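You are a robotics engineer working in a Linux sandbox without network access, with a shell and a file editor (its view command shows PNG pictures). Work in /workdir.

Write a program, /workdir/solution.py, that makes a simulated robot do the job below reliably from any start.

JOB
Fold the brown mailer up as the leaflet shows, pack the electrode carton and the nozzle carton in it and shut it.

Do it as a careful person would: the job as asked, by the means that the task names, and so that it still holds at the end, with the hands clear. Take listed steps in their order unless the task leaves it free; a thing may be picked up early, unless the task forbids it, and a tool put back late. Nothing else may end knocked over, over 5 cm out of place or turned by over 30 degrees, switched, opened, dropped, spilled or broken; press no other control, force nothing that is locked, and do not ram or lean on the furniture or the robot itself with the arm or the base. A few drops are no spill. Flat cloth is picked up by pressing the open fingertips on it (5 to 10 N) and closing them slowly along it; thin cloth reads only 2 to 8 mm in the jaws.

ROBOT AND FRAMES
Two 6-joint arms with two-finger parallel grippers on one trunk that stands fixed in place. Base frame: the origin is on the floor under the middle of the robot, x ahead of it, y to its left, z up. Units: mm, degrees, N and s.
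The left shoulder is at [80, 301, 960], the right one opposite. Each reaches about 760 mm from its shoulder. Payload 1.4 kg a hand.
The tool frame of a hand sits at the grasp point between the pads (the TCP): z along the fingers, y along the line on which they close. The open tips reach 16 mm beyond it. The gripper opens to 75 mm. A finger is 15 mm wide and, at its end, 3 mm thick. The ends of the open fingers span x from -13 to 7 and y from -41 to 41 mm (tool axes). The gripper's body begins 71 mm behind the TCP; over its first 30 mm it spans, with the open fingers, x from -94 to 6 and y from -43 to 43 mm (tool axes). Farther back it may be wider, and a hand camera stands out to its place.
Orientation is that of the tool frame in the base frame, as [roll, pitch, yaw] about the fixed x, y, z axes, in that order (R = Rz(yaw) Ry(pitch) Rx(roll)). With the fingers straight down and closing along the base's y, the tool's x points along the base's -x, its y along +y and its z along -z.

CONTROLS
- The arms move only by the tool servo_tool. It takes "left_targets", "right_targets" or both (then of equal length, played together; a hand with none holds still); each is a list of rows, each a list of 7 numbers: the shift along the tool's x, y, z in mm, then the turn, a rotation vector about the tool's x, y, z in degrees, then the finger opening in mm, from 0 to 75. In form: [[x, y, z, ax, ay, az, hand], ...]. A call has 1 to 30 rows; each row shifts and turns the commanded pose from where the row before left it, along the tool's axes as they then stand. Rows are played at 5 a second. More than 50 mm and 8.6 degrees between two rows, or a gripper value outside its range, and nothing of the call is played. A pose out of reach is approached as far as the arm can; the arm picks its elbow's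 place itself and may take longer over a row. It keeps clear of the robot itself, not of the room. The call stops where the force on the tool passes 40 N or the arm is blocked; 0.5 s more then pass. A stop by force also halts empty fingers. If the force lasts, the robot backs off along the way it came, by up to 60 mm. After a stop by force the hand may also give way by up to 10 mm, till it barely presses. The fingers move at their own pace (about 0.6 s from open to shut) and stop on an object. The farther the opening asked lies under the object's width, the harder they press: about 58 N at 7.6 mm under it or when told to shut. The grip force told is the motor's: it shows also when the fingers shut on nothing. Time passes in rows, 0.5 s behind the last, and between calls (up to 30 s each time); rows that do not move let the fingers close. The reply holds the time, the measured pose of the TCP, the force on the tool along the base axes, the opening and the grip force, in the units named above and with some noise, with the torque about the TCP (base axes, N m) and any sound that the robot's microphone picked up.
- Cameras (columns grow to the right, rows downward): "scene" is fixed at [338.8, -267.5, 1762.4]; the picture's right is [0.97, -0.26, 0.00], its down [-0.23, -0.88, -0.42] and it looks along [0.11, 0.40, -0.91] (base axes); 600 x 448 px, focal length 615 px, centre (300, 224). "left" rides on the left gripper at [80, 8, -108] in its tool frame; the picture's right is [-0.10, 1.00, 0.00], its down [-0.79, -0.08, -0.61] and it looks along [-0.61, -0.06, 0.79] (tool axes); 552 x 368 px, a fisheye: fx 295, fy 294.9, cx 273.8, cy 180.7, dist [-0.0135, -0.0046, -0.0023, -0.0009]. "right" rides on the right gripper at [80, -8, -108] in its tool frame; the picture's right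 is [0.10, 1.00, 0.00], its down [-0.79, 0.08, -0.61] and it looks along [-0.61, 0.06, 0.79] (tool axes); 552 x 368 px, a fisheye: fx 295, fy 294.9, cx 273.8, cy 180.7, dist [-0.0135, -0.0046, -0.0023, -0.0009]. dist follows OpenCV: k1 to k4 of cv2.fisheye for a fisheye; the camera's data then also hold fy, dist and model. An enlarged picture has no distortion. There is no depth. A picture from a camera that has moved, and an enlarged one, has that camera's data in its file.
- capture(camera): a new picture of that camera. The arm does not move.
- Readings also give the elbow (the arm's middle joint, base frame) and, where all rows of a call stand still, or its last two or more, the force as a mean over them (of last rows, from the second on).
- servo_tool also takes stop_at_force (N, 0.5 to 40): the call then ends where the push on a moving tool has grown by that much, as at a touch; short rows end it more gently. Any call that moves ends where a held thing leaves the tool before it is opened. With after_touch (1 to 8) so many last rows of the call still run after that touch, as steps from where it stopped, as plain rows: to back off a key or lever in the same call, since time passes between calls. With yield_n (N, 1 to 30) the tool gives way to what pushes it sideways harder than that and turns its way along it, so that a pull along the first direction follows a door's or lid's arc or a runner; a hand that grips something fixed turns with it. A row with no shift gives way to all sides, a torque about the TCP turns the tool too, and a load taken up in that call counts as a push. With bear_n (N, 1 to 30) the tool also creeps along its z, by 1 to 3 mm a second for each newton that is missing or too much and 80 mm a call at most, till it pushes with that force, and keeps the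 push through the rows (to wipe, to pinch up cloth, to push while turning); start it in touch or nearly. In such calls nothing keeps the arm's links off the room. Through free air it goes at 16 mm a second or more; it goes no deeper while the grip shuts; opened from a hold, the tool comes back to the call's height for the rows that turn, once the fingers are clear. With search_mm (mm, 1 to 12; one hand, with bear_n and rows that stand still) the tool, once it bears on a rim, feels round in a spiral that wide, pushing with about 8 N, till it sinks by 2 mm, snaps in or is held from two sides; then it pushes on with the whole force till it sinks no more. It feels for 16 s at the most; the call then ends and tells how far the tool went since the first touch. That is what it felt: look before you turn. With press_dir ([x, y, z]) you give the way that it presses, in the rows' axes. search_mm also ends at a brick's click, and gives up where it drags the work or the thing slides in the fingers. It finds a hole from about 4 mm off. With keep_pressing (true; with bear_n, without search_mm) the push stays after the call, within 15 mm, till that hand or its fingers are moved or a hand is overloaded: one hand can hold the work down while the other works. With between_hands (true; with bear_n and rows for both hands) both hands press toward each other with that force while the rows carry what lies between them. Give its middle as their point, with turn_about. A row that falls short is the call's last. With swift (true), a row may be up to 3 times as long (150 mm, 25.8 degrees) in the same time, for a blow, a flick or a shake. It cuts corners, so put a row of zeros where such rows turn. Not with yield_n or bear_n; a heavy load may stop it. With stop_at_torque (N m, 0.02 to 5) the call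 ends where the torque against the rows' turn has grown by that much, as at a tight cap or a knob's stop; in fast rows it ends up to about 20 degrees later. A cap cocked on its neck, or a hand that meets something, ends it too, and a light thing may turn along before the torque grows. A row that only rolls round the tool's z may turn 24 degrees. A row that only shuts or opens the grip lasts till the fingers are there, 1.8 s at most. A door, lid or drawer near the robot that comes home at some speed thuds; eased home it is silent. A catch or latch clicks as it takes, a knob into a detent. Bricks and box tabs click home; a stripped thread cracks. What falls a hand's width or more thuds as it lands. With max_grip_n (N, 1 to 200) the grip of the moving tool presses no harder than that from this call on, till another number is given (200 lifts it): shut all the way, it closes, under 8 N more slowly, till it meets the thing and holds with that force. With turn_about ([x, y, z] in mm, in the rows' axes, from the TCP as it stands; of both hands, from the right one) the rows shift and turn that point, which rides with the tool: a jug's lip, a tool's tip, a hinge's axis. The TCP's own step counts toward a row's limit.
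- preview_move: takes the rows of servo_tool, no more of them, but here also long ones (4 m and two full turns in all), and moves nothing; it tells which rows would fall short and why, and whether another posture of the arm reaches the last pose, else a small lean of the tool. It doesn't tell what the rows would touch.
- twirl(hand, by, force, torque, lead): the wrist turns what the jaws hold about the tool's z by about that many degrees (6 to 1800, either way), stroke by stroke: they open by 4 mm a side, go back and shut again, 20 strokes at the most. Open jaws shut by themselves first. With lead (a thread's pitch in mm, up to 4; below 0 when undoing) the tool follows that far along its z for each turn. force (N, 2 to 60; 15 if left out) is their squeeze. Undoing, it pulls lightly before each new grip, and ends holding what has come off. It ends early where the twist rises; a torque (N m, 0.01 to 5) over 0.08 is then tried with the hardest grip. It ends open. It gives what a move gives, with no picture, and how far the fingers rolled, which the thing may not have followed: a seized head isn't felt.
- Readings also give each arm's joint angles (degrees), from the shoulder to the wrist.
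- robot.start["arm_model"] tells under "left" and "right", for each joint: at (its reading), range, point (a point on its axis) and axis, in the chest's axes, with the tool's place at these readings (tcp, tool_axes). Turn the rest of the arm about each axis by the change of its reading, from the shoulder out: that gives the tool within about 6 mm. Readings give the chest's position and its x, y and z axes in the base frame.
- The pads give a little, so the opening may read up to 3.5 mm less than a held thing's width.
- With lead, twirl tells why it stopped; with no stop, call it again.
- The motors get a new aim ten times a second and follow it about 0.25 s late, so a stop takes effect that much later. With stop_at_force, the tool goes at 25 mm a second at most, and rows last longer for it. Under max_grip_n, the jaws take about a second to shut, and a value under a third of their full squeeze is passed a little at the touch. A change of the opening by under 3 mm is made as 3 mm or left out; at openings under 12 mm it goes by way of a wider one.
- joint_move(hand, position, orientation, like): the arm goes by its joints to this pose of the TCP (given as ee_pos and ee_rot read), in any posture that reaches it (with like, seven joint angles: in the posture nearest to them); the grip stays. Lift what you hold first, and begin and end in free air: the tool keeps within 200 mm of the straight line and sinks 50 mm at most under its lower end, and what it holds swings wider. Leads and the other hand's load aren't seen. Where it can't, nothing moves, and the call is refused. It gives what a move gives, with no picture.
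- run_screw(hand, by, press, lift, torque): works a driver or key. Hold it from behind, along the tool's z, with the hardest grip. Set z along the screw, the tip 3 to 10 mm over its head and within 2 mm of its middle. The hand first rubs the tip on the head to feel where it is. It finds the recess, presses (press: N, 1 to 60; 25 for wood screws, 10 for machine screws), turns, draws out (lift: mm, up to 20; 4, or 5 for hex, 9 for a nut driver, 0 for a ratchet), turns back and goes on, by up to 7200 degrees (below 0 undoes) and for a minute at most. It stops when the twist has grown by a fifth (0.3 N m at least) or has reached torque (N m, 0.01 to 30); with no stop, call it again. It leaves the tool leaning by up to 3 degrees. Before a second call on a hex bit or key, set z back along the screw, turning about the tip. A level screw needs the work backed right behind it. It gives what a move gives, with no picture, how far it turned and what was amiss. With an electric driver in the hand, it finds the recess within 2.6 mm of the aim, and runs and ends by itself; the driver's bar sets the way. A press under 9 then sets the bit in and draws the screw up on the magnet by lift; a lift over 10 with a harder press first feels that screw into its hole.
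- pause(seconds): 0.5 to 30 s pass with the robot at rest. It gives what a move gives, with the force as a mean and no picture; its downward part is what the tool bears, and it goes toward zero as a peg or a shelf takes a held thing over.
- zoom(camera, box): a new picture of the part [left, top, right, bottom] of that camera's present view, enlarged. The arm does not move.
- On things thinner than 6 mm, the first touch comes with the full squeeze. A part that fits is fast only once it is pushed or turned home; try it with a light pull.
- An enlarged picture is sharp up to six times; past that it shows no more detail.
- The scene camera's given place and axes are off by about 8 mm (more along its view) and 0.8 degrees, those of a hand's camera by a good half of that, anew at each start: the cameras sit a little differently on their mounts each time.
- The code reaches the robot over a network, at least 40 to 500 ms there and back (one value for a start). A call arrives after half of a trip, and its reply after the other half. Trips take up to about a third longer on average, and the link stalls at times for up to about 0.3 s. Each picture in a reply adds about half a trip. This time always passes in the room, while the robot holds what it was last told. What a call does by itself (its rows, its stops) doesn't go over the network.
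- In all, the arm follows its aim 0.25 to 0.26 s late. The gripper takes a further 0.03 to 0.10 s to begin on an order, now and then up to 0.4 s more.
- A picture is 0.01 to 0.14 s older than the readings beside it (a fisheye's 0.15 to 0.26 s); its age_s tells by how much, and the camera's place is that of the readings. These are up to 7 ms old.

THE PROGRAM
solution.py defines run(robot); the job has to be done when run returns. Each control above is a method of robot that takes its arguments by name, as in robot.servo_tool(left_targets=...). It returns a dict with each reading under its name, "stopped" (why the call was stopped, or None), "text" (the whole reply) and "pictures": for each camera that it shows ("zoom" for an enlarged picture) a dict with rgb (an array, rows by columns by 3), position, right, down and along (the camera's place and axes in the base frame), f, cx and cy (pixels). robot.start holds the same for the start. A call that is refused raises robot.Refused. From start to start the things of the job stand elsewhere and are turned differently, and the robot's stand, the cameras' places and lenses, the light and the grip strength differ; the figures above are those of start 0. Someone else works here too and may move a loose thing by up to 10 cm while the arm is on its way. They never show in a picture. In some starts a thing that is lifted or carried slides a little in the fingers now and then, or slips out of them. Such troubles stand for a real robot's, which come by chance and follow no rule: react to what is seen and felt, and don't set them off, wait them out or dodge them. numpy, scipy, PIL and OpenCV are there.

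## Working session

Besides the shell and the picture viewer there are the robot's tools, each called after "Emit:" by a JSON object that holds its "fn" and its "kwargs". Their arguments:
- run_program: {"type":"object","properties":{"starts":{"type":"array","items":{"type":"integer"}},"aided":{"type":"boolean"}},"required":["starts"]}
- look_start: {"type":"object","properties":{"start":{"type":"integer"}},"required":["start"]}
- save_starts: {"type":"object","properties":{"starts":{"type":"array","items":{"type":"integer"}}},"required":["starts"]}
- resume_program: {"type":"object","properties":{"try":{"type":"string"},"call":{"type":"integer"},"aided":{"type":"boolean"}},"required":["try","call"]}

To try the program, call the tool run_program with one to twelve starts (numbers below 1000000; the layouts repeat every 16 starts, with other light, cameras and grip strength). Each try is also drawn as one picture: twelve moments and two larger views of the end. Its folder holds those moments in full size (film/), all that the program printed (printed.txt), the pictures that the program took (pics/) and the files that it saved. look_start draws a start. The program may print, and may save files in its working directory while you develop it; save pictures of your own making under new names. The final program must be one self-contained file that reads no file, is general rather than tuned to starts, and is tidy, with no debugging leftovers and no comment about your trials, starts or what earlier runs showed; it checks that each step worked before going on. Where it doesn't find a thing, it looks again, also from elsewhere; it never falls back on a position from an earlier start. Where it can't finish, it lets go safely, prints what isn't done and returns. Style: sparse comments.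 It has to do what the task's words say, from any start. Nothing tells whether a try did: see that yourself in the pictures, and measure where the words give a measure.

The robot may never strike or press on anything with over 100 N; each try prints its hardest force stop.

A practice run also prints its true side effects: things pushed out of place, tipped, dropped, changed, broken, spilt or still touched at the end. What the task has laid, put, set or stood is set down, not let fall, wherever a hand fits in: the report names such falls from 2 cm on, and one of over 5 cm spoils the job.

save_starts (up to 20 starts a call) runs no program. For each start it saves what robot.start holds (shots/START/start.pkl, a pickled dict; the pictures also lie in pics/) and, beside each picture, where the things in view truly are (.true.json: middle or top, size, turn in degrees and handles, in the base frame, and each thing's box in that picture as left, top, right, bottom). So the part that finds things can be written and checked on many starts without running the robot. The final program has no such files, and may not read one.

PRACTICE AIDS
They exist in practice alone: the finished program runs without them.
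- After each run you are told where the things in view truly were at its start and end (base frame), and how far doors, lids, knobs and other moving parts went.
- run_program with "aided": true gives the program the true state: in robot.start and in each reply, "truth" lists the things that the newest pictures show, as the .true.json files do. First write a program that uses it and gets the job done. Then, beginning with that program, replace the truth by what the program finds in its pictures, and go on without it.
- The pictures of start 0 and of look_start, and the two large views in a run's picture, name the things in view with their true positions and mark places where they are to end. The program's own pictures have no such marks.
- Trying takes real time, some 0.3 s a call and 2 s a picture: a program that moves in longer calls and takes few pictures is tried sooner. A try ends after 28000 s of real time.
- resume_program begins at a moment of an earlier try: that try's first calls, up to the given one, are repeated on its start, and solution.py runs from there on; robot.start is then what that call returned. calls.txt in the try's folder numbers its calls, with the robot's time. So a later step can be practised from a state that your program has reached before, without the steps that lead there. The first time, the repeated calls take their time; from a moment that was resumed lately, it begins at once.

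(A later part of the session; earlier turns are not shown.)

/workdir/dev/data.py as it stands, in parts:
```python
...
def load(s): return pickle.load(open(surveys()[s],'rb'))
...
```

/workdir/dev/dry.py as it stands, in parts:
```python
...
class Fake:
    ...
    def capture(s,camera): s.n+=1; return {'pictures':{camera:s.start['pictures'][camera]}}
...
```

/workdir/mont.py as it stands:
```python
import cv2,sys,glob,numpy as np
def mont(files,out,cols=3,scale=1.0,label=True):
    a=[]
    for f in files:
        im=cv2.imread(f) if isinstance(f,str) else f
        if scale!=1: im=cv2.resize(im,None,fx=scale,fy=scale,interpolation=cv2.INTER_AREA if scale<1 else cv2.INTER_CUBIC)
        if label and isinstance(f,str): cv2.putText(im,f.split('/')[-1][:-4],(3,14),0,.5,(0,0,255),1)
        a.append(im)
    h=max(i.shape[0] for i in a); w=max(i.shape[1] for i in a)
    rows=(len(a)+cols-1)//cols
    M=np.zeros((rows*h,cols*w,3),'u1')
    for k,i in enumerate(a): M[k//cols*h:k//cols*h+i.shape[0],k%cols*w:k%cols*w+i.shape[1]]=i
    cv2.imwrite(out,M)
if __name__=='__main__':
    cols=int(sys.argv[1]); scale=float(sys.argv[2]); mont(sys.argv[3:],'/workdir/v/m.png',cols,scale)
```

Emit:
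{"fn": "run_program", "kwargs": {"starts": [140,141,142,143,144,145,146,147,148,149,150,151]}}

```text
start 140: the program ran to its end; ended at 945 s after 435 calls; force stops 0; side effects: none; picture: runs/100_start140/film.png
truly, at the start (base frame, mm): brown mailer middle [420.0, 16.0, 741.0], turned -111.0 degrees; electrode carton middle [537.0, 250.0, 748.0], turned -20.0 degrees; brown mailer inside top [424.0, 15.0, 743.0], turned -111.0 degrees; nozzle carton middle [530.0, -272.0, 748.0], turned 27.0 degrees; brown mailer left front ear middle [384.0, 145.0, 741.0], turned to -0.0 degrees (shut 90.0, open 0.0); brown mailer right inner wall middle [355.0, -155.0, 741.0], turned to -0.0 degrees (shut 90.0, open 0.0); brown mailer left inner wall middle [485.0, 187.0, 741.0], turned to -0.0 degrees (shut 90.0, open 0.0); brown mailer left wall top middle [474.0, 157.0, 741.0], turned to -0.0 degrees (shut 90.0, open 0.0); brown mailer right wall top middle [366.0, -125.0, 741.0], turned to -0.0 degrees (shut 90.0, open 0.0)
truly, at the end (base frame, mm): brown mailer middle [421.0, 1.0, 741.0], turned -91.0 degrees; electrode carton middle [400.0, 2.0, 751.0], turned -91.0 degrees
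truly, parts that move: brown mailer left front ear turns from 90 (shut) to 0 (open) degrees: -0 at the start, -29.8 to 146.5 on the way, 89.4 at the end; brown mailer right inner wall turns from 90 (shut) to 0 (open) degrees: -0 at the start, -0 to 110.1 on the way, 98.9 at the end; brown mailer left inner wall turns from 90 (shut) to 0 (open) degrees: -0 at the start, -0 to 100.7 on the way, 95.8 at the end; brown mailer left wall top turns from 90 (shut) to 0 (open) degrees: -0 at the start, -0 to 98.5 on the way, 83.5 at the end; brown mailer right wall top turns from 90 (shut) to 0 (open) degrees: -0 at the start, -0 to 99.4 on the way, 80.3 at the end; brown mailer front wall turns from 90 (shut) to 0 (open) degrees: 0 at the start, 0 to 147.5 on the way, 89.2 at the end; brown mailer left outer wall turns from 90 (shut) to 0 (open) degrees: -0 at the start, -0.2 to 90.4 on the way, 89.6 at the end; brown mailer back wall turns from 90 (shut) to 0 (open) degrees: -0 at the start, -0.1 to 149.7 on the way, 91.2 at the end
The mailer is folded, packed and shut.

start 141: the program ran to its end; ended at 1001 s after 417 calls; force stops 0; side effects: none; picture: runs/100_start141/film.png
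truly, at the start (base frame, mm): brown mailer middle [407.0, 25.0, 741.0], turned -79.0 degrees; electrode carton middle [457.0, 452.0, 748.0], turned 62.0 degrees; brown mailer inside top [411.0, 26.0, 743.0], turned -79.0 degrees; nozzle carton middle [374.0, -269.0, 748.0], turned 167.0 degrees; brown mailer left inner wall middle [373.0, 205.0, 741.0], turned to -0.0 degrees (shut 90.0, open 0.0); brown mailer right front ear middle [349.0, -95.0, 741.0], turned to -0.0 degrees (shut 90.0, open 0.0); brown mailer left wall top middle [379.0, 173.0, 741.0], turned to -0.0 degrees (shut 90.0, open 0.0); brown mailer left outer wall middle [385.0, 141.0, 741.0], turned to -0.0 degrees (shut 90.0, open 0.0); brown mailer front wall middle [328.0, 10.0, 741.0], turned to 0.0 degrees (shut 90.0, open 0.0); brown mailer right outer wall middle [429.0, -91.0, 741.0], turned to -0.0 degrees (shut 90.0, open 0.0); brown mailer left front ear middle [309.0, 116.0, 741.0], turned to -0.0 degrees (shut 90.0, open 0.0); brown mailer left back ear middle [466.0, 145.0, 741.0], turned to 0.0 degrees (shut 90.0, open 0.0); brown mailer right wall top middle [435.0, -123.0, 741.0], turned to -0.0 degrees (shut 90.0, open 0.0); brown mailer right inner wall middle [441.0, -155.0, 741.0], turned to -0.0 degrees (shut 90.0, open 0.0); brown mailer right back ear middle [505.0, -66.0, 741.0], turned to 0.0 degrees (shut 90.0, open 0.0); brown mailer left lid wing middle [547.0, 151.0, 741.0], turned to 0.0 degrees (shut 90.0, open 0.0)
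truly, at the end (base frame, mm): brown mailer middle [392.0, -4.0, 741.0], turned -92.0 degrees
truly, parts that move: brown mailer left inner wall turns from 90 (shut) to 0 (open) degrees: -0 at the start, -0.3 to 110.9 on the way, 97.7 at the end; brown mailer right front ear turns from 90 (shut) to 0 (open) degrees: -0 at the start, -39.3 to 148.7 on the way, 89.4 at the end; brown mailer left wall top turns from 90 (shut) to 0 (open) degrees: -0 at the start, -0 to 99.3 on the way, 81.5 at the end; brown mailer left outer wall turns from 90 (shut) to 0 (open) degrees: -0 at the start, -0 to 90.4 on the way, 89.6 at the end; brown mailer front wall turns from 90 (shut) to 0 (open) degrees: 0 at the start, 0 to 149.7 on the way, 89.3 at the end; brown mailer right outer wall turns from 90 (shut) to 0 (open) degrees: -0 at the start, -0 to 90.4 on the way, 89.6 at the end; brown mailer left front ear turns from 90 (shut) to 0 (open) degrees: -0 at the start, -39.3 to 147.3 on the way, 89.4 at the end; brown mailer left back ear turns from 90 (shut) to 0 (open) degrees: 0 at the start, -62.2 to 149.1 on the way, 89.5 at the end
The mailer is folded, packed and shut.

start 142: the program ran to its end; ended at 1002 s after 429 calls; force stops 0; side effects: none; picture: runs/100_start142/film.png
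truly, at the start (base frame, mm): brown mailer middle [374.0, 60.0, 741.0], turned -86.0 degrees; electrode carton middle [340.0, 415.0, 748.0], turned 61.0 degrees; brown mailer inside top [378.0, 61.0, 743.0], turned -86.0 degrees; nozzle carton middle [440.0, -198.0, 748.0], turned 62.0 degrees; brown mailer right front ear middle [303.0, -53.0, 741.0], turned to -0.0 degrees (shut 90.0, open 0.0); brown mailer front wall middle [293.0, 54.0, 741.0], turned to 0.0 degrees (shut 90.0, open 0.0); brown mailer right outer wall middle [383.0, -57.0, 741.0], turned to -0.0 degrees (shut 90.0, open 0.0); brown mailer left inner wall middle [360.0, 243.0, 741.0], turned to -0.0 degrees (shut 90.0, open 0.0); brown mailer left wall top middle [362.0, 211.0, 741.0], turned to -0.0 degrees (shut 90.0, open 0.0); brown mailer right wall top middle [385.0, -90.0, 741.0], turned to -0.0 degrees (shut 90.0, open 0.0); brown mailer left outer wall middle [365.0, 178.0, 741.0], turned to -0.0 degrees (shut 90.0, open 0.0); brown mailer left front ear middle [286.0, 161.0, 741.0], turned to -0.0 degrees (shut 90.0, open 0.0); brown mailer right inner wall middle [388.0, -122.0, 741.0], turned to -0.0 degrees (shut 90.0, open 0.0); brown mailer left back ear middle [445.0, 174.0, 741.0], turned to 0.0 degrees (shut 90.0, open 0.0); brown mailer right back ear middle [461.0, -41.0, 741.0], turned to 0.0 degrees (shut 90.0, open 0.0); brown mailer back wall middle [455.0, 67.0, 741.0], turned to -0.0 degrees (shut 90.0, open 0.0)
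truly, at the end (base frame, mm): brown mailer middle [397.0, -5.0, 741.0], turned -90.0 degrees; electrode carton middle [376.0, -4.0, 751.0], turned -89.0 degrees
truly, parts that move: brown mailer right front ear turns from 90 (shut) to 0 (open) degrees: -0 at the start, -40.7 to 148.6 on the way, 89.4 at the end; brown mailer front wall turns from 90 (shut) to 0 (open) degrees: 0 at the start, 0 to 150 on the way, 89.2 at the end; brown mailer right outer wall turns from 90 (shut) to 0 (open) degrees: -0 at the start, -0 to 90.4 on the way, 89.6 at the end; brown mailer left inner wall turns from 90 (shut) to 0 (open) degrees: -0 at the start, -1.6 to 111 on the way, 96.2 at the end; brown mailer left wall top turns from 90 (shut) to 0 (open) degrees: -0 at the start, -0 to 99.4 on the way, 83 at the end; brown mailer right wall top turns from 90 (shut) to 0 (open) degrees: -0 at the start, -0 to 99.5 on the way, 81 at the end; brown mailer left outer wall turns from 90 (shut) to 0 (open) degrees: -0 at the start, -0 to 90.4 on the way, 89.6 at the end; brown mailer left front ear turns from 90 (shut) to 0 (open) degrees: -0 at the start, -40.7 to 145.2 on the way, 89.4 at the end
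The mailer is folded, packed and shut.

start 143: the program ran to its end; ended at 1122 s after 443 calls; force stops 0; side effects: none; picture: runs/100_start143/film.png
truly, at the start (base frame, mm): brown mailer middle [372.0, -27.0, 741.0], turned -117.0 degrees; electrode carton middle [434.0, 260.0, 748.0], turned 56.0 degrees; brown mailer inside top [375.0, -29.0, 743.0], turned -117.0 degrees; nozzle carton middle [359.0, -342.0, 748.0], turned -171.0 degrees; brown mailer right inner wall middle [289.0, -190.0, 741.0], turned to -0.0 degrees (shut 90.0, open 0.0); brown mailer right back ear middle [394.0, -159.0, 741.0], turned to 0.0 degrees (shut 90.0, open 0.0); brown mailer right wall top middle [303.0, -162.0, 741.0], turned to -0.0 degrees (shut 90.0, open 0.0); brown mailer right outer wall middle [318.0, -133.0, 741.0], turned to -0.0 degrees (shut 90.0, open 0.0); brown mailer right lid wing middle [470.0, -188.0, 741.0], turned to 0.0 degrees (shut 90.0, open 0.0); brown mailer right front ear middle [252.0, -87.0, 741.0], turned to -0.0 degrees (shut 90.0, open 0.0); brown mailer back wall middle [444.0, -64.0, 741.0], turned to -0.0 degrees (shut 90.0, open 0.0); brown mailer lid middle [515.0, -100.0, 741.0], turned to -0.0 degrees (shut 90.0, open 0.0); brown mailer tuck flap middle [582.0, -135.0, 741.0], turned to -0.0 degrees (shut 90.0, open 0.0); brown mailer front wall middle [300.0, 9.0, 741.0], turned to 0.0 degrees (shut 90.0, open 0.0); brown mailer left back ear middle [491.0, 32.0, 741.0], turned to 0.0 degrees (shut 90.0, open 0.0); brown mailer left lid wing middle [560.0, -13.0, 741.0], turned to 0.0 degrees (shut 90.0, open 0.0)
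truly, at the end (base frame, mm): brown mailer middle [412.0, 0.0, 741.0], turned -91.0 degrees; electrode carton middle [393.0, 2.0, 751.0], turned -87.0 degrees
truly, parts that move: brown mailer right inner wall turns from 90 (shut) to 0 (open) degrees: -0 at the start, -0 to 110 on the way, 97.9 at the end; brown mailer right back ear turns from 90 (shut) to 0 (open) degrees: 0 at the start, -52.6 to 146.9 on the way, 89.5 at the end; brown mailer right wall top turns from 90 (shut) to 0 (open) degrees: -0 at the start, -0 to 99.5 on the way, 81.3 at the end; brown mailer right outer wall turns from 90 (shut) to 0 (open) degrees: -0 at the start, -0 to 90.4 on the way, 89.6 at the end; brown mailer right lid wing turns from 90 (shut) to 0 (open) degrees: 0 at the start, 0 to 158.6 on the way, 94.1 at the end; brown mailer right front ear turns from 90 (shut) to 0 (open) degrees: -0 at the start, -36.8 to 148.7 on the way, 89.4 at the end; brown mailer back wall turns from 90 (shut) to 0 (open) degrees: -0 at the start, -0.1 to 153.2 on the way, 91.2 at the end; brown mailer lid turns from 90 (shut) to 0 (open) degrees: -0 at the start, -24.4 to 91.5 on the way, 91.5 at the end
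The mailer is folded, packed and shut.

start 144: the program ran to its end; ended at 1178 s after 439 calls; force stops 0; side effects: none; picture: runs/100_start144/film.png
truly, at the start (base frame, mm): brown mailer middle [453.0, 150.0, 741.0], turned -125.0 degrees; electrode carton middle [400.0, 385.0, 748.0], turned -27.0 degrees; brown mailer inside top [456.0, 147.0, 743.0], turned -125.0 degrees; nozzle carton middle [399.0, -64.0, 748.0], turned 71.0 degrees; brown mailer left front ear middle [449.0, 283.0, 741.0], turned to -0.0 degrees (shut 90.0, open 0.0); brown mailer right inner wall middle [348.0, 0.0, 741.0], turned to -0.0 degrees (shut 90.0, open 0.0)
truly, at the end (base frame, mm): brown mailer middle [391.0, -8.0, 741.0], turned -91.0 degrees; electrode carton middle [371.0, -8.0, 751.0], turned -89.0 degrees
truly, parts that move: brown mailer left front ear turns from 90 (shut) to 0 (open) degrees: -0 at the start, -35.7 to 149.5 on the way, 89.4 at the end; brown mailer right inner wall turns from 90 (shut) to 0 (open) degrees: -0 at the start, -0 to 108.5 on the way, 96.9 at the end; brown mailer front wall turns from 90 (shut) to 0 (open) degrees: 0 at the start, 0 to 148.8 on the way, 89.3 at the end; brown mailer back wall turns from 90 (shut) to 0 (open) degrees: -0 at the start, -0.1 to 155.7 on the way, 91.2 at the end; brown mailer right outer wall turns from 90 (shut) to 0 (open) degrees: -0 at the start, -0.1 to 90.4 on the way, 89.6 at the end; brown mailer right front ear turns from 90 (shut) to 0 (open) degrees: -0 at the start, -35.7 to 145.7 on the way, 89.4 at the end; brown mailer left outer wall turns from 90 (shut) to 0 (open) degrees: -0 at the start, -0.5 to 90.4 on the way, 89.6 at the end; brown mailer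 right back ear turns from 90 (shut) to 0 (open) degrees: 0 at the start, -60.9 to 146 on the way, 89.5 at the end
The mailer is folded, packed and shut.

start 145: the program ran to its end; ended at 991 s after 427 calls; force stops 0; side effects: none; picture: runs/100_start145/film.png
truly, at the start (base frame, mm): brown mailer middle [435.0, -82.0, 741.0], turned -62.0 degrees; electrode carton middle [583.0, 248.0, 748.0], turned 35.0 degrees; brown mailer inside top [439.0, -80.0, 743.0], turned -62.0 degrees; nozzle carton middle [577.0, -315.0, 748.0], turned -31.0 degrees; brown mailer left inner wall middle [350.0, 80.0, 741.0], turned to -0.0 degrees (shut 90.0, open 0.0); brown mailer right front ear middle [415.0, -214.0, 741.0], turned to -0.0 degrees (shut 90.0, open 0.0); brown mailer left wall top middle [365.0, 51.0, 741.0], turned to -0.0 degrees (shut 90.0, open 0.0)
truly, at the end (base frame, mm): brown mailer middle [397.0, -4.0, 741.0], turned -91.0 degrees; electrode carton middle [378.0, -3.0, 751.0], turned -89.0 degrees
truly, parts that move: brown mailer left inner wall turns from 90 (shut) to 0 (open) degrees: -0 at the start, -1.6 to 110.5 on the way, 98.4 at the end; brown mailer right front ear turns from 90 (shut) to 0 (open) degrees: -0 at the start, -61 to 149.4 on the way, 89.4 at the end; brown mailer left wall top turns from 90 (shut) to 0 (open) degrees: -0 at the start, -0 to 99.4 on the way, 80.8 at the end; brown mailer left outer wall turns from 90 (shut) to 0 (open) degrees: -0 at the start, -0 to 90.4 on the way, 89.6 at the end; brown mailer left front ear turns from 90 (shut) to 0 (open) degrees: -0 at the start, -61 to 147.2 on the way, 89.4 at the end; brown mailer left back ear turns from 90 (shut) to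 0 (open) degrees: 0 at the start, -50.9 to 148.1 on the way, 89.5 at the end; brown mailer front wall turns from 90 (shut) to 0 (open) degrees: 0 at the start, 0 to 155.8 on the way, 89.3 at the end; brown mailer left lid wing turns from 90 (shut) to 0 (open) degrees: 0 at the start, 0 to 159.7 on the way, 94.6 at the end
The mailer is folded, packed and shut.

start 146: the program ran to its end; ended at 1045 s after 484 calls; force stops 0; side effects: none; picture: runs/100_start146/film.png
truly, at the start (base frame, mm): brown mailer middle [494.0, 38.0, 741.0], turned -121.0 degrees; electrode carton middle [392.0, 269.0, 748.0], turned 107.0 degrees; brown mailer inside top [497.0, 36.0, 743.0], turned -121.0 degrees; nozzle carton middle [563.0, -365.0, 748.0], turned -169.0 degrees; brown mailer front wall middle [425.0, 80.0, 741.0], turned to 0.0 degrees (shut 90.0, open 0.0); brown mailer right front ear middle [370.0, -13.0, 741.0], turned to -0.0 degrees (shut 90.0, open 0.0); brown mailer left front ear middle [481.0, 171.0, 741.0], turned to -0.0 degrees (shut 90.0, open 0.0); brown mailer right outer wall middle [433.0, -63.0, 741.0], turned to -0.0 degrees (shut 90.0, open 0.0); brown mailer right wall top middle [416.0, -91.0, 741.0], turned to -0.0 degrees (shut 90.0, open 0.0); brown mailer right inner wall middle [400.0, -118.0, 741.0], turned to -0.0 degrees (shut 90.0, open 0.0); brown mailer left outer wall middle [554.0, 139.0, 741.0], turned to -0.0 degrees (shut 90.0, open 0.0); brown mailer left wall top middle [571.0, 168.0, 741.0], turned to -0.0 degrees (shut 90.0, open 0.0); brown mailer back wall middle [563.0, -4.0, 741.0], turned to -0.0 degrees (shut 90.0, open 0.0); brown mailer right back ear middle [507.0, -95.0, 741.0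], turned to 0.0 degrees (shut 90.0, open 0.0); brown mailer left inner wall middle [588.0, 195.0, 741.0], turned to -0.0 degrees (shut 90.0, open 0.0); brown mailer left back ear middle [617.0, 89.0, 741.0], turned to 0.0 degrees (shut 90.0, open 0.0)
truly, at the end (base frame, mm): brown mailer middle [384.0, 5.0, 741.0], turned -89.0 degrees; electrode carton middle [361.0, 5.0, 751.0], turned -89.0 degrees
truly, parts that move: brown mailer front wall turns from 90 (shut) to 0 (open) degrees: 0 at the start, 0 to 151.3 on the way, 89.2 at the end; brown mailer right front ear turns from 90 (shut) to 0 (open) degrees: -0 at the start, -45.5 to 147.7 on the way, 89.4 at the end; brown mailer left front ear turns from 90 (shut) to 0 (open) degrees: -0 at the start, -45.5 to 147.6 on the way, 89.5 at the end; brown mailer right outer wall turns from 90 (shut) to 0 (open) degrees: -0 at the start, -0 to 90.4 on the way, 89.6 at the end; brown mailer right wall top turns from 90 (shut) to 0 (open) degrees: -0 at the start, -0.2 to 99.5 on the way, 82.3 at the end; brown mailer right inner wall turns from 90 (shut) to 0 (open) degrees: -0 at the start, -0 to 110.1 on the way, 97 at the end; brown mailer left outer wall turns from 90 (shut) to 0 (open) degrees: -0 at the start, -0.4 to 90.4 on the way, 89.6 at the end; brown mailer left wall top turns from 90 (shut) to 0 (open) degrees: -0 at the start, -0 to 99.1 on the way, 81.7 at the end
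Looking again: the electrode carton has slipped out.
The mailer is folded, packed and shut.

start 147: the program ran to its end; ended at 1067 s after 447 calls; force stops 0; side effects: none; picture: runs/100_start147/film.png
truly, at the start (base frame, mm): brown mailer middle [460.0, 28.0, 741.0], turned -92.0 degrees; electrode carton middle [508.0, 475.0, 748.0], turned 65.0 degrees; brown mailer inside top [464.0, 28.0, 743.0], turned -92.0 degrees; nozzle carton middle [414.0, -238.0, 748.0], turned 34.0 degrees; brown mailer right front ear middle [377.0, -77.0, 741.0], turned to -0.0 degrees (shut 90.0, open 0.0); brown mailer right wall top middle [455.0, -123.0, 741.0], turned to -0.0 degrees (shut 90.0, open 0.0); brown mailer right outer wall middle [456.0, -90.0, 741.0], turned to -0.0 degrees (shut 90.0, open 0.0); brown mailer right inner wall middle [454.0, -155.0, 741.0], turned to -0.0 degrees (shut 90.0, open 0.0); brown mailer front wall middle [379.0, 30.0, 741.0], turned to 0.0 degrees (shut 90.0, open 0.0); brown mailer left front ear middle [384.0, 138.0, 741.0], turned to -0.0 degrees (shut 90.0, open 0.0); brown mailer left inner wall middle [466.0, 211.0, 741.0], turned to -0.0 degrees (shut 90.0, open 0.0); brown mailer left wall top middle [465.0, 179.0, 741.0], turned to -0.0 degrees (shut 90.0, open 0.0); brown mailer left outer wall middle [463.0, 146.0, 741.0], turned to -0.0 degrees (shut 90.0, open 0.0); brown mailer right back ear middle [536.0, -82.0, 741.0], turned to 0.0 degrees (shut 90.0, open 0.0); brown mailer left back ear middle [543.0, 133.0, 741.0], turned to 0.0 degrees (shut 90.0, open 0.0); brown mailer back wall middle [541.0, 25.0, 741.0], turned to -0.0 degrees (shut 90.0, open 0.0)
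truly, at the end (base frame, mm): brown mailer middle [404.0, -2.0, 741.0], turned -94.0 degrees
truly, parts that move: brown mailer right front ear turns from 90 (shut) to 0 (open) degrees: -0 at the start, -59.5 to 148.5 on the way, 89.4 at the end; brown mailer right wall top turns from 90 (shut) to 0 (open) degrees: -0 at the start, -0 to 99.4 on the way, 80.6 at the end; brown mailer right outer wall turns from 90 (shut) to 0 (open) degrees: -0 at the start, -0 to 90.4 on the way, 89.6 at the end; brown mailer right inner wall turns from 90 (shut) to 0 (open) degrees: -0 at the start, -0 to 110.3 on the way, 98.6 at the end; brown mailer front wall turns from 90 (shut) to 0 (open) degrees: 0 at the start, -0.1 to 155.3 on the way, 89.2 at the end; brown mailer left front ear turns from 90 (shut) to 0 (open) degrees: -0 at the start, -59.5 to 149.5 on the way, 89.4 at the end; brown mailer left inner wall turns from 90 (shut) to 0 (open) degrees: -0 at the start, -1.6 to 110.4 on the way, 97.6 at the end; brown mailer left wall top turns from 90 (shut) to 0 (open) degrees: -0 at the start, -0 to 99 on the way, 81.6 at the end
The mailer is folded, packed and shut.

start 148: the program ran to its end; ended at 934 s after 432 calls; force stops 0; side effects: none; picture: runs/100_start148/film.png
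truly, at the start (base frame, mm): brown mailer middle [472.0, 30.0, 741.0], turned -98.0 degrees; electrode carton middle [575.0, 295.0, 748.0], turned -168.0 degrees; brown mailer inside top [476.0, 29.0, 743.0], turned -98.0 degrees; nozzle carton middle [528.0, -245.0, 748.0], turned -153.0 degrees; brown mailer right inner wall middle [446.0, -151.0, 741.0], turned to -0.0 degrees (shut 90.0, open 0.0); brown mailer left inner wall middle [499.0, 211.0, 741.0], turned to -0.0 degrees (shut 90.0, open 0.0)
truly, at the end (base frame, mm): brown mailer middle [406.0, 0.0, 741.0], turned -90.0 degrees; electrode carton middle [384.0, 2.0, 751.0], turned 92.0 degrees
truly, parts that move: brown mailer right inner wall turns from 90 (shut) to 0 (open) degrees: -0 at the start, -0 to 100 on the way, 96.3 at the end; brown mailer left inner wall turns from 90 (shut) to 0 (open) degrees: -0 at the start, -0 to 111.1 on the way, 97.7 at the end; brown mailer front wall turns from 90 (shut) to 0 (open) degrees: 0 at the start, -0.1 to 151.7 on the way, 89.2 at the end; brown mailer left front ear turns from 90 (shut) to 0 (open) degrees: -0 at the start, -46.8 to 148.2 on the way, 89.4 at the end; brown mailer left outer wall turns from 90 (shut) to 0 (open) degrees: -0 at the start, -0.4 to 90.4 on the way, 89.6 at the end; brown mailer left wall top turns from 90 (shut) to 0 (open) degrees: -0 at the start, -0 to 99.2 on the way, 81.5 at the end; brown mailer right front ear turns from 90 (shut) to 0 (open) degrees: -0 at the start, -46.8 to 144.6 on the way, 89.4 at the end; brown mailer back wall turns from 90 (shut) to 0 (open) degrees: -0 at the start, -0 to 154.9 on the way, 91.2 at the end
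The mailer is folded, packed and shut.

start 149: the program ran to its end; ended at 1000 s after 425 calls; force stops 0; side effects: none; picture: runs/100_start149/film.png
truly, at the start (base frame, mm): brown mailer middle [306.0, 29.0, 741.0], turned -108.0 degrees; electrode carton middle [262.0, 405.0, 748.0], turned -146.0 degrees; brown mailer inside top [309.0, 28.0, 743.0], turned -108.0 degrees; nozzle carton middle [319.0, -223.0, 748.0], turned -38.0 degrees; brown mailer left inner wall middle [361.0, 203.0, 741.0], turned to -0.0 degrees (shut 90.0, open 0.0); brown mailer left wall top middle [351.0, 173.0, 741.0], turned to -0.0 degrees (shut 90.0, open 0.0); brown mailer left outer wall middle [341.0, 141.0, 741.0], turned to -0.0 degrees (shut 90.0, open 0.0); brown mailer right outer wall middle [270.0, -84.0, 741.0], turned to -0.0 degrees (shut 90.0, open 0.0); brown mailer right wall top middle [260.0, -115.0, 741.0], turned to -0.0 degrees (shut 90.0, open 0.0); brown mailer right front ear middle [197.0, -50.0, 741.0], turned to -0.0 degrees (shut 90.0, open 0.0); brown mailer left front ear middle [262.0, 155.0, 741.0], turned to -0.0 degrees (shut 90.0, open 0.0); brown mailer left back ear middle [414.0, 107.0, 741.0], turned to 0.0 degrees (shut 90.0, open 0.0); brown mailer right inner wall middle [251.0, -145.0, 741.0], turned to -0.0 degrees (shut 90.0, open 0.0); brown mailer right back ear middle [349.0, -97.0, 741.0], turned to 0.0 degrees (shut 90.0, open 0.0); brown mailer front wall middle [229.0, 53.0, 741.0], turned to 0.0 degrees (shut 90.0, open 0.0); brown mailer back wall middle [383.0, 4.0, 741.0], turned to -0.0 degrees (shut 90.0, open 0.0)
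truly, at the end (base frame, mm): brown mailer middle [391.0, -13.0, 741.0], turned -91.0 degrees; electrode carton middle [368.0, -13.0, 751.0], turned 90.0 degrees
truly, parts that move: brown mailer left inner wall turns from 90 (shut) to 0 (open) degrees: -0 at the start, -0 to 110.2 on the way, 98.2 at the end; brown mailer left wall top turns from 90 (shut) to 0 (open) degrees: -0 at the start, -0 to 98.9 on the way, 81 at the end; brown mailer left outer wall turns from 90 (shut) to 0 (open) degrees: -0 at the start, -0.1 to 90.4 on the way, 89.6 at the end; brown mailer right outer wall turns from 90 (shut) to 0 (open) degrees: -0 at the start, -0.1 to 90.3 on the way, 89.6 at the end; brown mailer right wall top turns from 90 (shut) to 0 (open) degrees: -0 at the start, -0 to 99.1 on the way, 82 at the end; brown mailer right front ear turns from 90 (shut) to 0 (open) degrees: -0 at the start, -45.1 to 143.7 on the way, 89.4 at the end; brown mailer left front ear turns from 90 (shut) to 0 (open) degrees: -0 at the start, -45.1 to 149.9 on the way, 89.4 at the end; brown mailer left back ear turns from 90 (shut) to 0 (open) degrees: 0 at the start, -63.1 to 151.6 on the way, 89.5 at the end
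The mailer is folded, packed and shut.

start 150: the program ran to its end; ended at 1121 s after 501 calls; force stops 1, the hardest at 40 N; side effects: none; picture: runs/100_start150/film.png
truly, at the start (base frame, mm): brown mailer middle [417.0, -25.0, 741.0], turned -127.0 degrees; electrode carton middle [296.0, 194.0, 748.0], turned -157.0 degrees; brown mailer inside top [420.0, -27.0, 743.0], turned -127.0 degrees; nozzle carton middle [405.0, -233.0, 748.0], turned 96.0 degrees; brown mailer right inner wall middle [307.0, -171.0, 741.0], turned to -0.0 degrees (shut 90.0, open 0.0); brown mailer right wall top middle [326.0, -146.0, 741.0], turned to -0.0 degrees (shut 90.0, open 0.0); brown mailer right outer wall middle [346.0, -119.0, 741.0], turned to -0.0 degrees (shut 90.0, open 0.0); brown mailer right back ear middle [416.0, -159.0, 741.0], turned to 0.0 degrees (shut 90.0, open 0.0); brown mailer right lid wing middle [486.0, -200.0, 741.0], turned to 0.0 degrees (shut 90.0, open 0.0); brown mailer right front ear middle [289.0, -63.0, 741.0], turned to -0.0 degrees (shut 90.0, open 0.0); brown mailer back wall middle [482.0, -74.0, 741.0], turned to -0.0 degrees (shut 90.0, open 0.0); brown mailer lid middle [545.0, -121.0, 741.0], turned to -0.0 degrees (shut 90.0, open 0.0); brown mailer front wall middle [352.0, 23.0, 741.0], turned to 0.0 degrees (shut 90.0, open 0.0); brown mailer tuck flap middle [606.0, -167.0, 741.0], turned to -0.0 degrees (shut 90.0, open 0.0); brown mailer left back ear middle [545.0, 13.0, 741.0], turned to 0.0 degrees (shut 90.0, open 0.0); brown mailer left lid wing middle [604.0, -43.0, 741.0], turned to 0.0 degrees (shut 90.0, open 0.0)
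truly, at the end (base frame, mm): brown mailer middle [408.0, -3.0, 741.0], turned -90.0 degrees; electrode carton middle [384.0, -1.0, 751.0], turned 89.0 degrees
truly, parts that move: brown mailer right inner wall turns from 90 (shut) to 0 (open) degrees: -0 at the start, -0.8 to 110 on the way, 98.9 at the end; brown mailer right wall top turns from 90 (shut) to 0 (open) degrees: -0 at the start, -0 to 99 on the way, 80.3 at the end; brown mailer right outer wall turns from 90 (shut) to 0 (open) degrees: -0 at the start, -0 to 90.3 on the way, 89.6 at the end; brown mailer right back ear turns from 90 (shut) to 0 (open) degrees: 0 at the start, -61.9 to 148.3 on the way, 89.4 at the end; brown mailer right lid wing turns from 90 (shut) to 0 (open) degrees: 0 at the start, -1.1 to 156.6 on the way, 92.6 at the end; brown mailer right front ear turns from 90 (shut) to 0 (open) degrees: -0 at the start, -45.2 to 150.9 on the way, 89.4 at the end; brown mailer back wall turns from 90 (shut) to 0 (open) degrees: -0 at the start, -0.1 to 156 on the way, 91.3 at the end; brown mailer lid turns from 90 (shut) to 0 (open) degrees: -0 at the start, -24.1 to 91.4 on the way, 91.4 at the end
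Looking again: a hand has met something in its way.
Looking again: the electrode carton has slipped out.
Looking again: the electrode carton has slipped out.
The mailer is folded, packed and shut.

start 151: the program ran to its end; ended at 1068 s after 467 calls; force stops 0; side effects: none; picture: runs/100_start151/film.png
truly, at the start (base frame, mm): brown mailer middle [483.0, 33.0, 741.0], turned -94.0 degrees; electrode carton middle [454.0, 395.0, 748.0], turned -39.0 degrees; brown mailer inside top [487.0, 33.0, 743.0], turned -94.0 degrees; nozzle carton middle [406.0, -315.0, 748.0], turned -103.0 degrees; brown mailer right front ear middle [396.0, -68.0, 741.0], turned to -0.0 degrees (shut 90.0, open 0.0); brown mailer left front ear middle [411.0, 146.0, 741.0], turned to -0.0 degrees (shut 90.0, open 0.0); brown mailer front wall middle [403.0, 39.0, 741.0], turned to 0.0 degrees (shut 90.0, open 0.0); brown mailer right wall top middle [473.0, -117.0, 741.0], turned to -0.0 degrees (shut 90.0, open 0.0); brown mailer right outer wall middle [475.0, -84.0, 741.0], turned to -0.0 degrees (shut 90.0, open 0.0); brown mailer right inner wall middle [470.0, -149.0, 741.0], turned to -0.0 degrees (shut 90.0, open 0.0); brown mailer left outer wall middle [492.0, 151.0, 741.0], turned to -0.0 degrees (shut 90.0, open 0.0); brown mailer left wall top middle [494.0, 184.0, 741.0], turned to -0.0 degrees (shut 90.0, open 0.0); brown mailer left inner wall middle [496.0, 216.0, 741.0], turned to -0.0 degrees (shut 90.0, open 0.0); brown mailer right back ear middle [555.0, -79.0, 741.0], turned to 0.0 degrees (shut 90.0, open 0.0); brown mailer left back ear middle [570.0, 135.0, 741.0], turned to 0.0 degrees (shut 90.0, open 0.0); brown mailer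 back wall middle [564.0, 28.0, 741.0], turned to -0.0 degrees (shut 90.0, open 0.0)
truly, at the end (base frame, mm): brown mailer middle [405.0, 8.0, 741.0], turned -89.0 degrees; electrode carton middle [384.0, 7.0, 751.0], turned -87.0 degrees
truly, parts that move: brown mailer right front ear turns from 90 (shut) to 0 (open) degrees: -0 at the start, -47.3 to 151 on the way, 89.4 at the end; brown mailer left front ear turns from 90 (shut) to 0 (open) degrees: -0 at the start, -47.3 to 148.7 on the way, 89.5 at the end; brown mailer front wall turns from 90 (shut) to 0 (open) degrees: 0 at the start, 0 to 151.8 on the way, 89.2 at the end; brown mailer right wall top turns from 90 (shut) to 0 (open) degrees: -0 at the start, -0 to 99.5 on the way, 81 at the end; brown mailer right outer wall turns from 90 (shut) to 0 (open) degrees: -0 at the start, -0 to 90.4 on the way, 89.6 at the end; brown mailer right inner wall turns from 90 (shut) to 0 (open) degrees: -0 at the start, -0 to 110.4 on the way, 98.2 at the end; brown mailer left outer wall turns from 90 (shut) to 0 (open) degrees: -0 at the start, -0.3 to 90.4 on the way, 89.6 at the end; brown mailer left wall top turns from 90 (shut) to 0 (open) degrees: -0 at the start, -0 to 99 on the way, 81.6 at the end
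Looking again: the electrode carton has slipped out.
The mailer is folded, packed and shut.
```

```bash
cd /workdir && python3 dev/ends.py 100 && cp v/m.png v/ends.png && cat > dev/inside.py <<'E'
import sys,glob,json,numpy as np
from PIL import Image,ImageDraw
run=sys.argv[1]; D=sorted(glob.glob(f'/workdir/runs/{run}_start*'),key=lambda d:int(d.split('start')[1])); W,H=300,220
M=Image.new('RGB',(W*4,H*((len(D)+3)//4)))
for i,d in enumerate(D):
    F=sorted(glob.glob(d+'/pics/*_right.png'),key=lambda p:int(p.split('/')[-1].split('_')[0]))
    J=[json.load(open(f[:-3]+'json')) for f in F]
    al=np.array([j['along'] for j in J]); pos=np.array([j['position'] for j in J])
    # the top view: the camera stands over the box and looks down
    k=max(n for n in range(len(F)) if abs(pos[n,1])<110 and al[n,2]<-.8 and pos[n,0]>330 and pos[n,2]>930 and n<len(F)-3)
    im=Image.open(F[k]).convert('RGB'); M.paste(im.crop((126,50,426,270)),(i%4*W,i//4*H)); ImageDraw.Draw(M).text((i%4*W+4,i//4*H+4),d.split('start')[1]+' '+F[k].split('/')[-1],fill=(255,0,0))
M.save('/workdir/v/inside.png')
E
python3 dev/inside.py 100; grep joint_move runs/100_start150/calls.txt
```

```text
33 68.3 s joint_move
34 69.1 s joint_move
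53 109.0 s joint_move
54 109.8 s joint_move
137 249.0 s joint_move
297 647.4 s joint_move
300 654.5 s joint_move
357 779.0 s joint_move
358 779.9 s joint_move
```

View /workdir/v/ends.png

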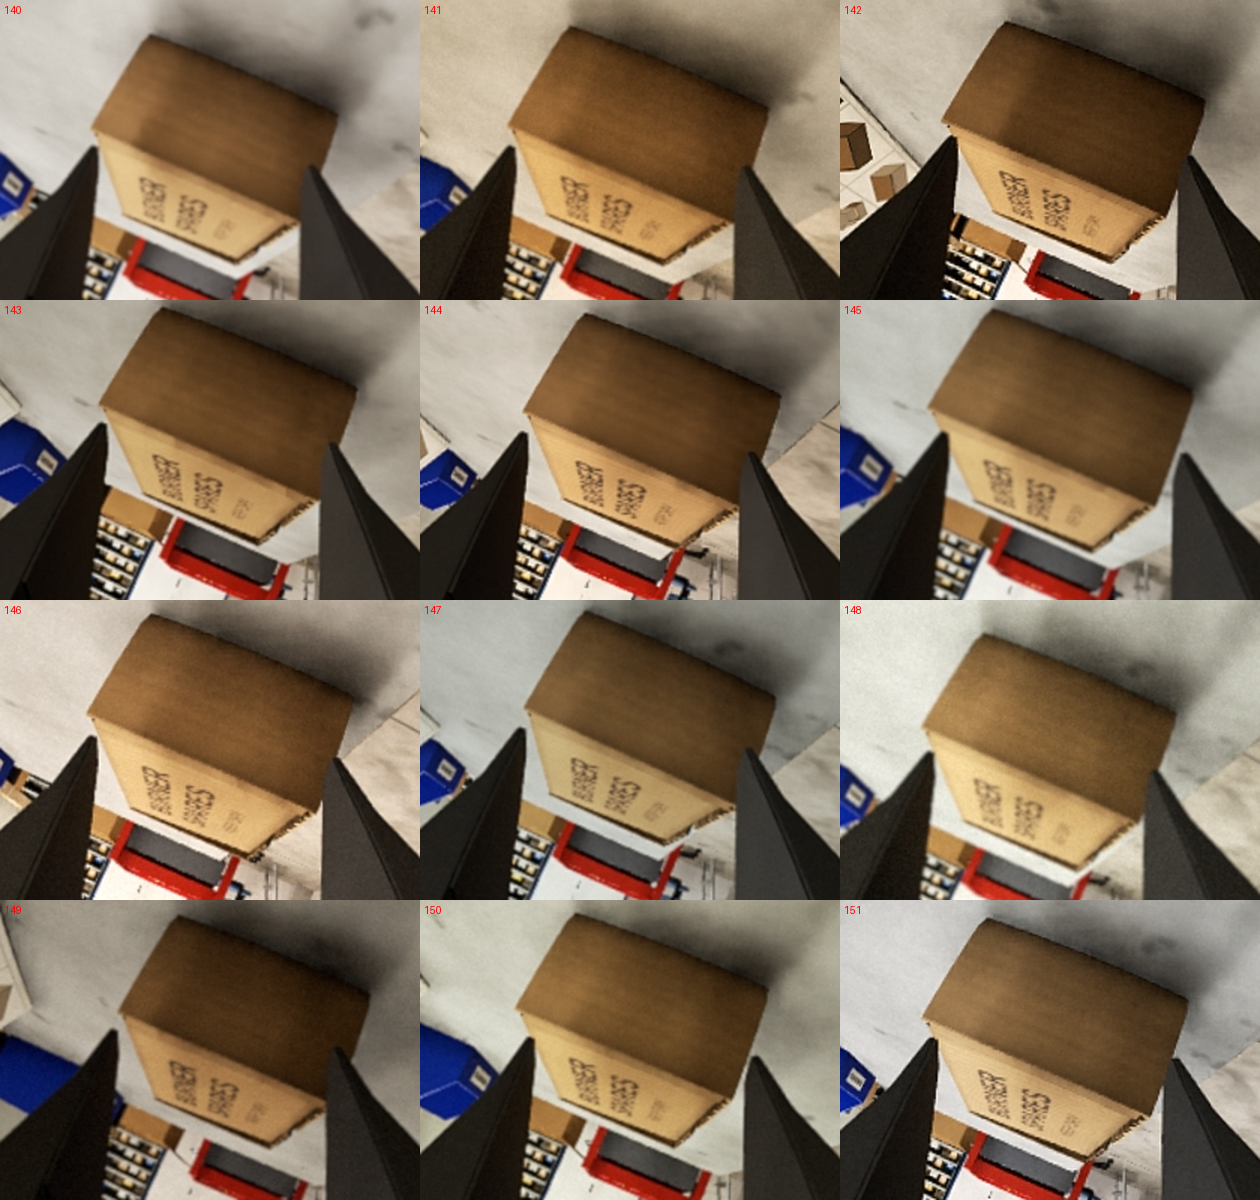

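View /workdir/v/inside.png

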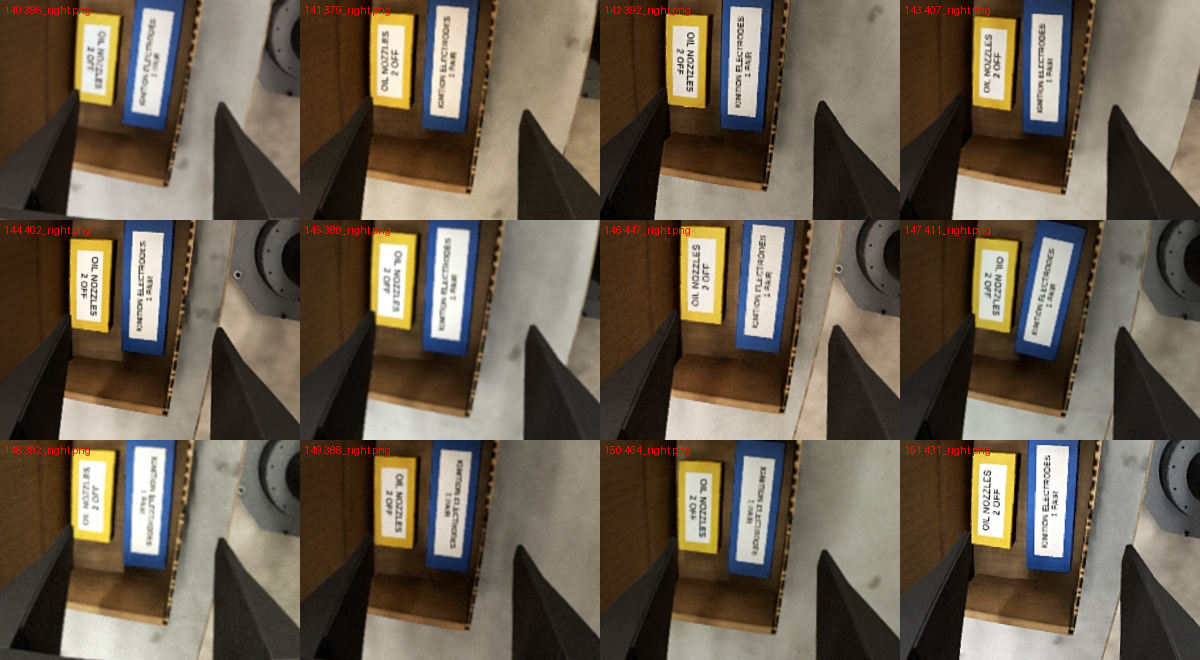

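```bash
cd /workdir && sed -n 1,56p runs/100_start150/calls.txt | tr '\n' ';'; ls runs/100_start150/film; python3 mont.py 3 0.6 $(ls runs/100_start150/film/*.png | head -3) $(ls runs/100_start150/pics/0{0,1,2,3,4}*_{scene,left,right}.png 2>/dev/null | sort | tail -n +4 | tail -n 12)
```

```text
1 1.6 s servo_tool;2 4.4 s servo_tool;3 4.5 s capture;4 4.9 s capture;5 7.0 s zoom;6 12.3 s servo_tool;7 12.5 s capture;8 15.1 s servo_tool;9 15.2 s capture;10 19.9 s servo_tool;11 20.1 s capture;12 24.6 s servo_tool;13 24.7 s capture;14 29.2 s servo_tool;15 33.5 s servo_tool;16 33.7 s capture;17 36.4 s servo_tool;18 36.5 s capture;19 41.3 s servo_tool;20 41.5 s capture;21 46.3 s servo_tool;22 46.4 s capture;23 50.8 s servo_tool;24 50.9 s zoom;25 51.8 s capture;26 52.2 s capture;27 57.5 s servo_tool;28 57.6 s capture;29 60.7 s servo_tool;30 62.0 s servo_tool;31 64.4 s servo_tool;32 67.4 s servo_tool;33 68.3 s joint_move;34 69.1 s joint_move;35 69.3 s zoom;36 73.4 s servo_tool;37 73.6 s capture;38 77.4 s servo_tool;39 80.8 s servo_tool;40 81.0 s capture;41 86.1 s servo_tool;42 89.5 s servo_tool;43 89.8 s capture;44 92.1 s servo_tool;45 92.2 s capture;46 95.0 s servo_tool;47 95.1 s capture;48 98.4 s servo_tool;49 101.8 s servo_tool;50 103.0 s servo_tool;51 105.5 s servo_tool;52 108.1 s servo_tool;53 109.0 s joint_move;54 109.8 s joint_move;55 110.0 s zoom;56 114.2 s servo_tool;00_0s.png
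01_36s.png
02_81s.png
03_122s.png
04_170s.png
05_268s.png
06_373s.png
07_588s.png
08_698s.png
09_810s.png
10_1003s.png
11_1121s.png
```

View /workdir/v/m.png

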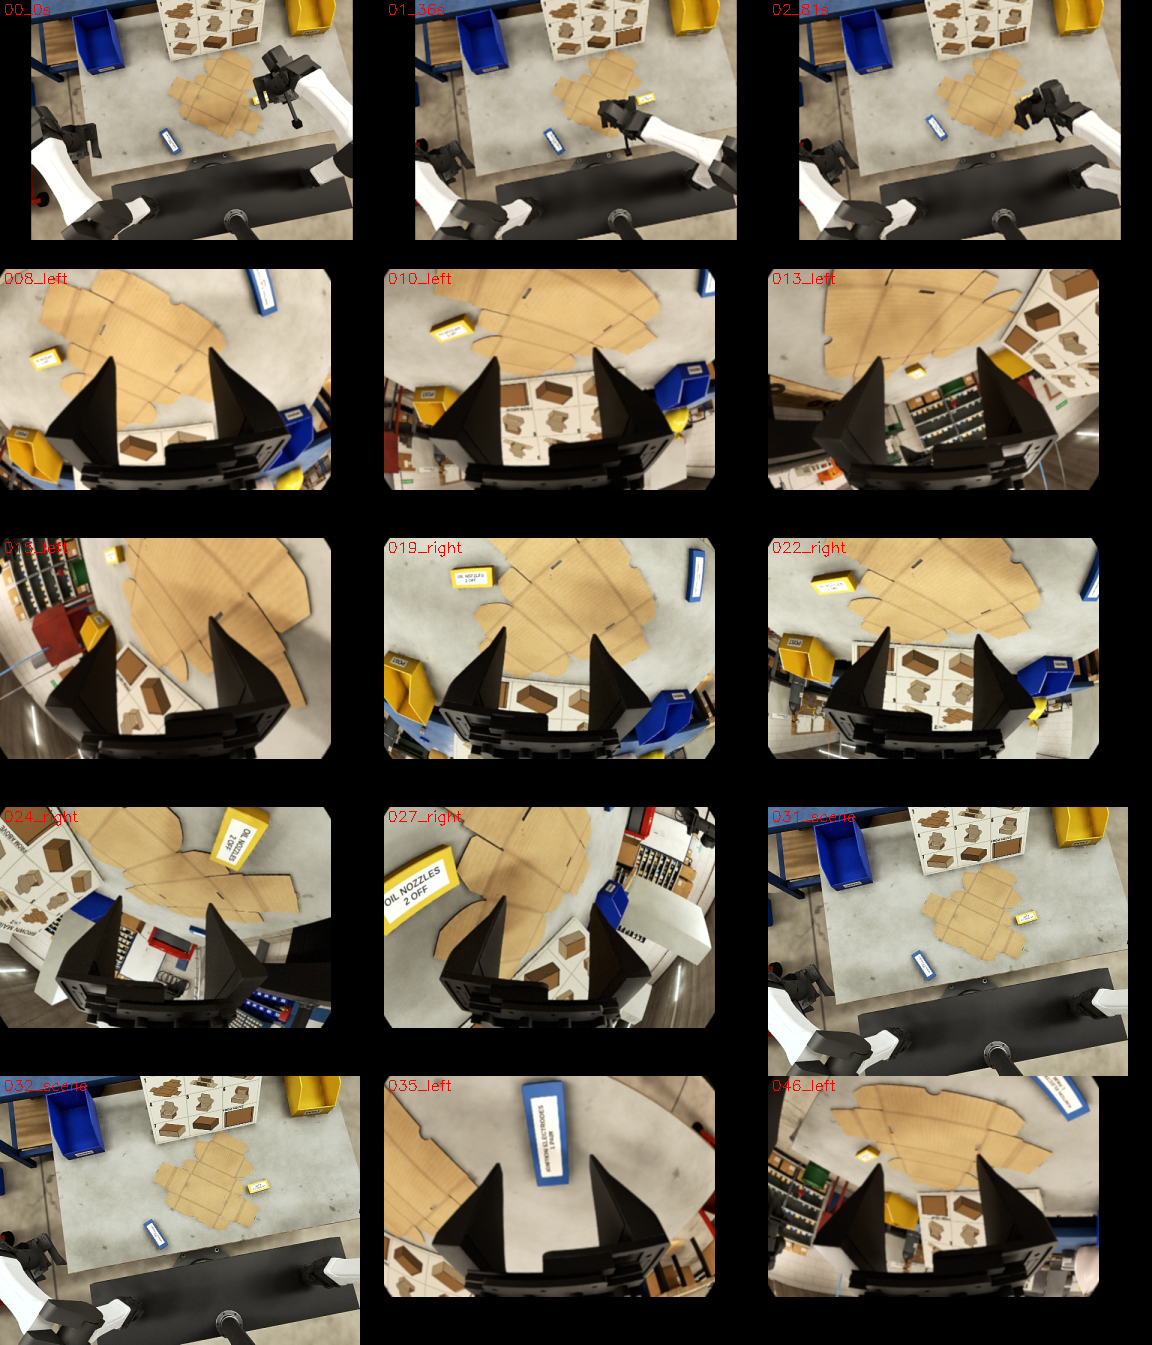

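```bash
cd /workdir && cmp solution.py sol_100.py && cat > solution.py <<'E'
def run(robot):
    r=robot.start
    print(r['stopped'],r['left_ee_pos'],r['left_ee_rot'],r['left_ft_force'],r['left_grip_width'])
    r=robot.capture(camera='left')
    print([(t['centre'],t['yaw']) for t in r.get('truth',[]) if 'electrode' in t['name']])
E
```

```text
(no output)
```

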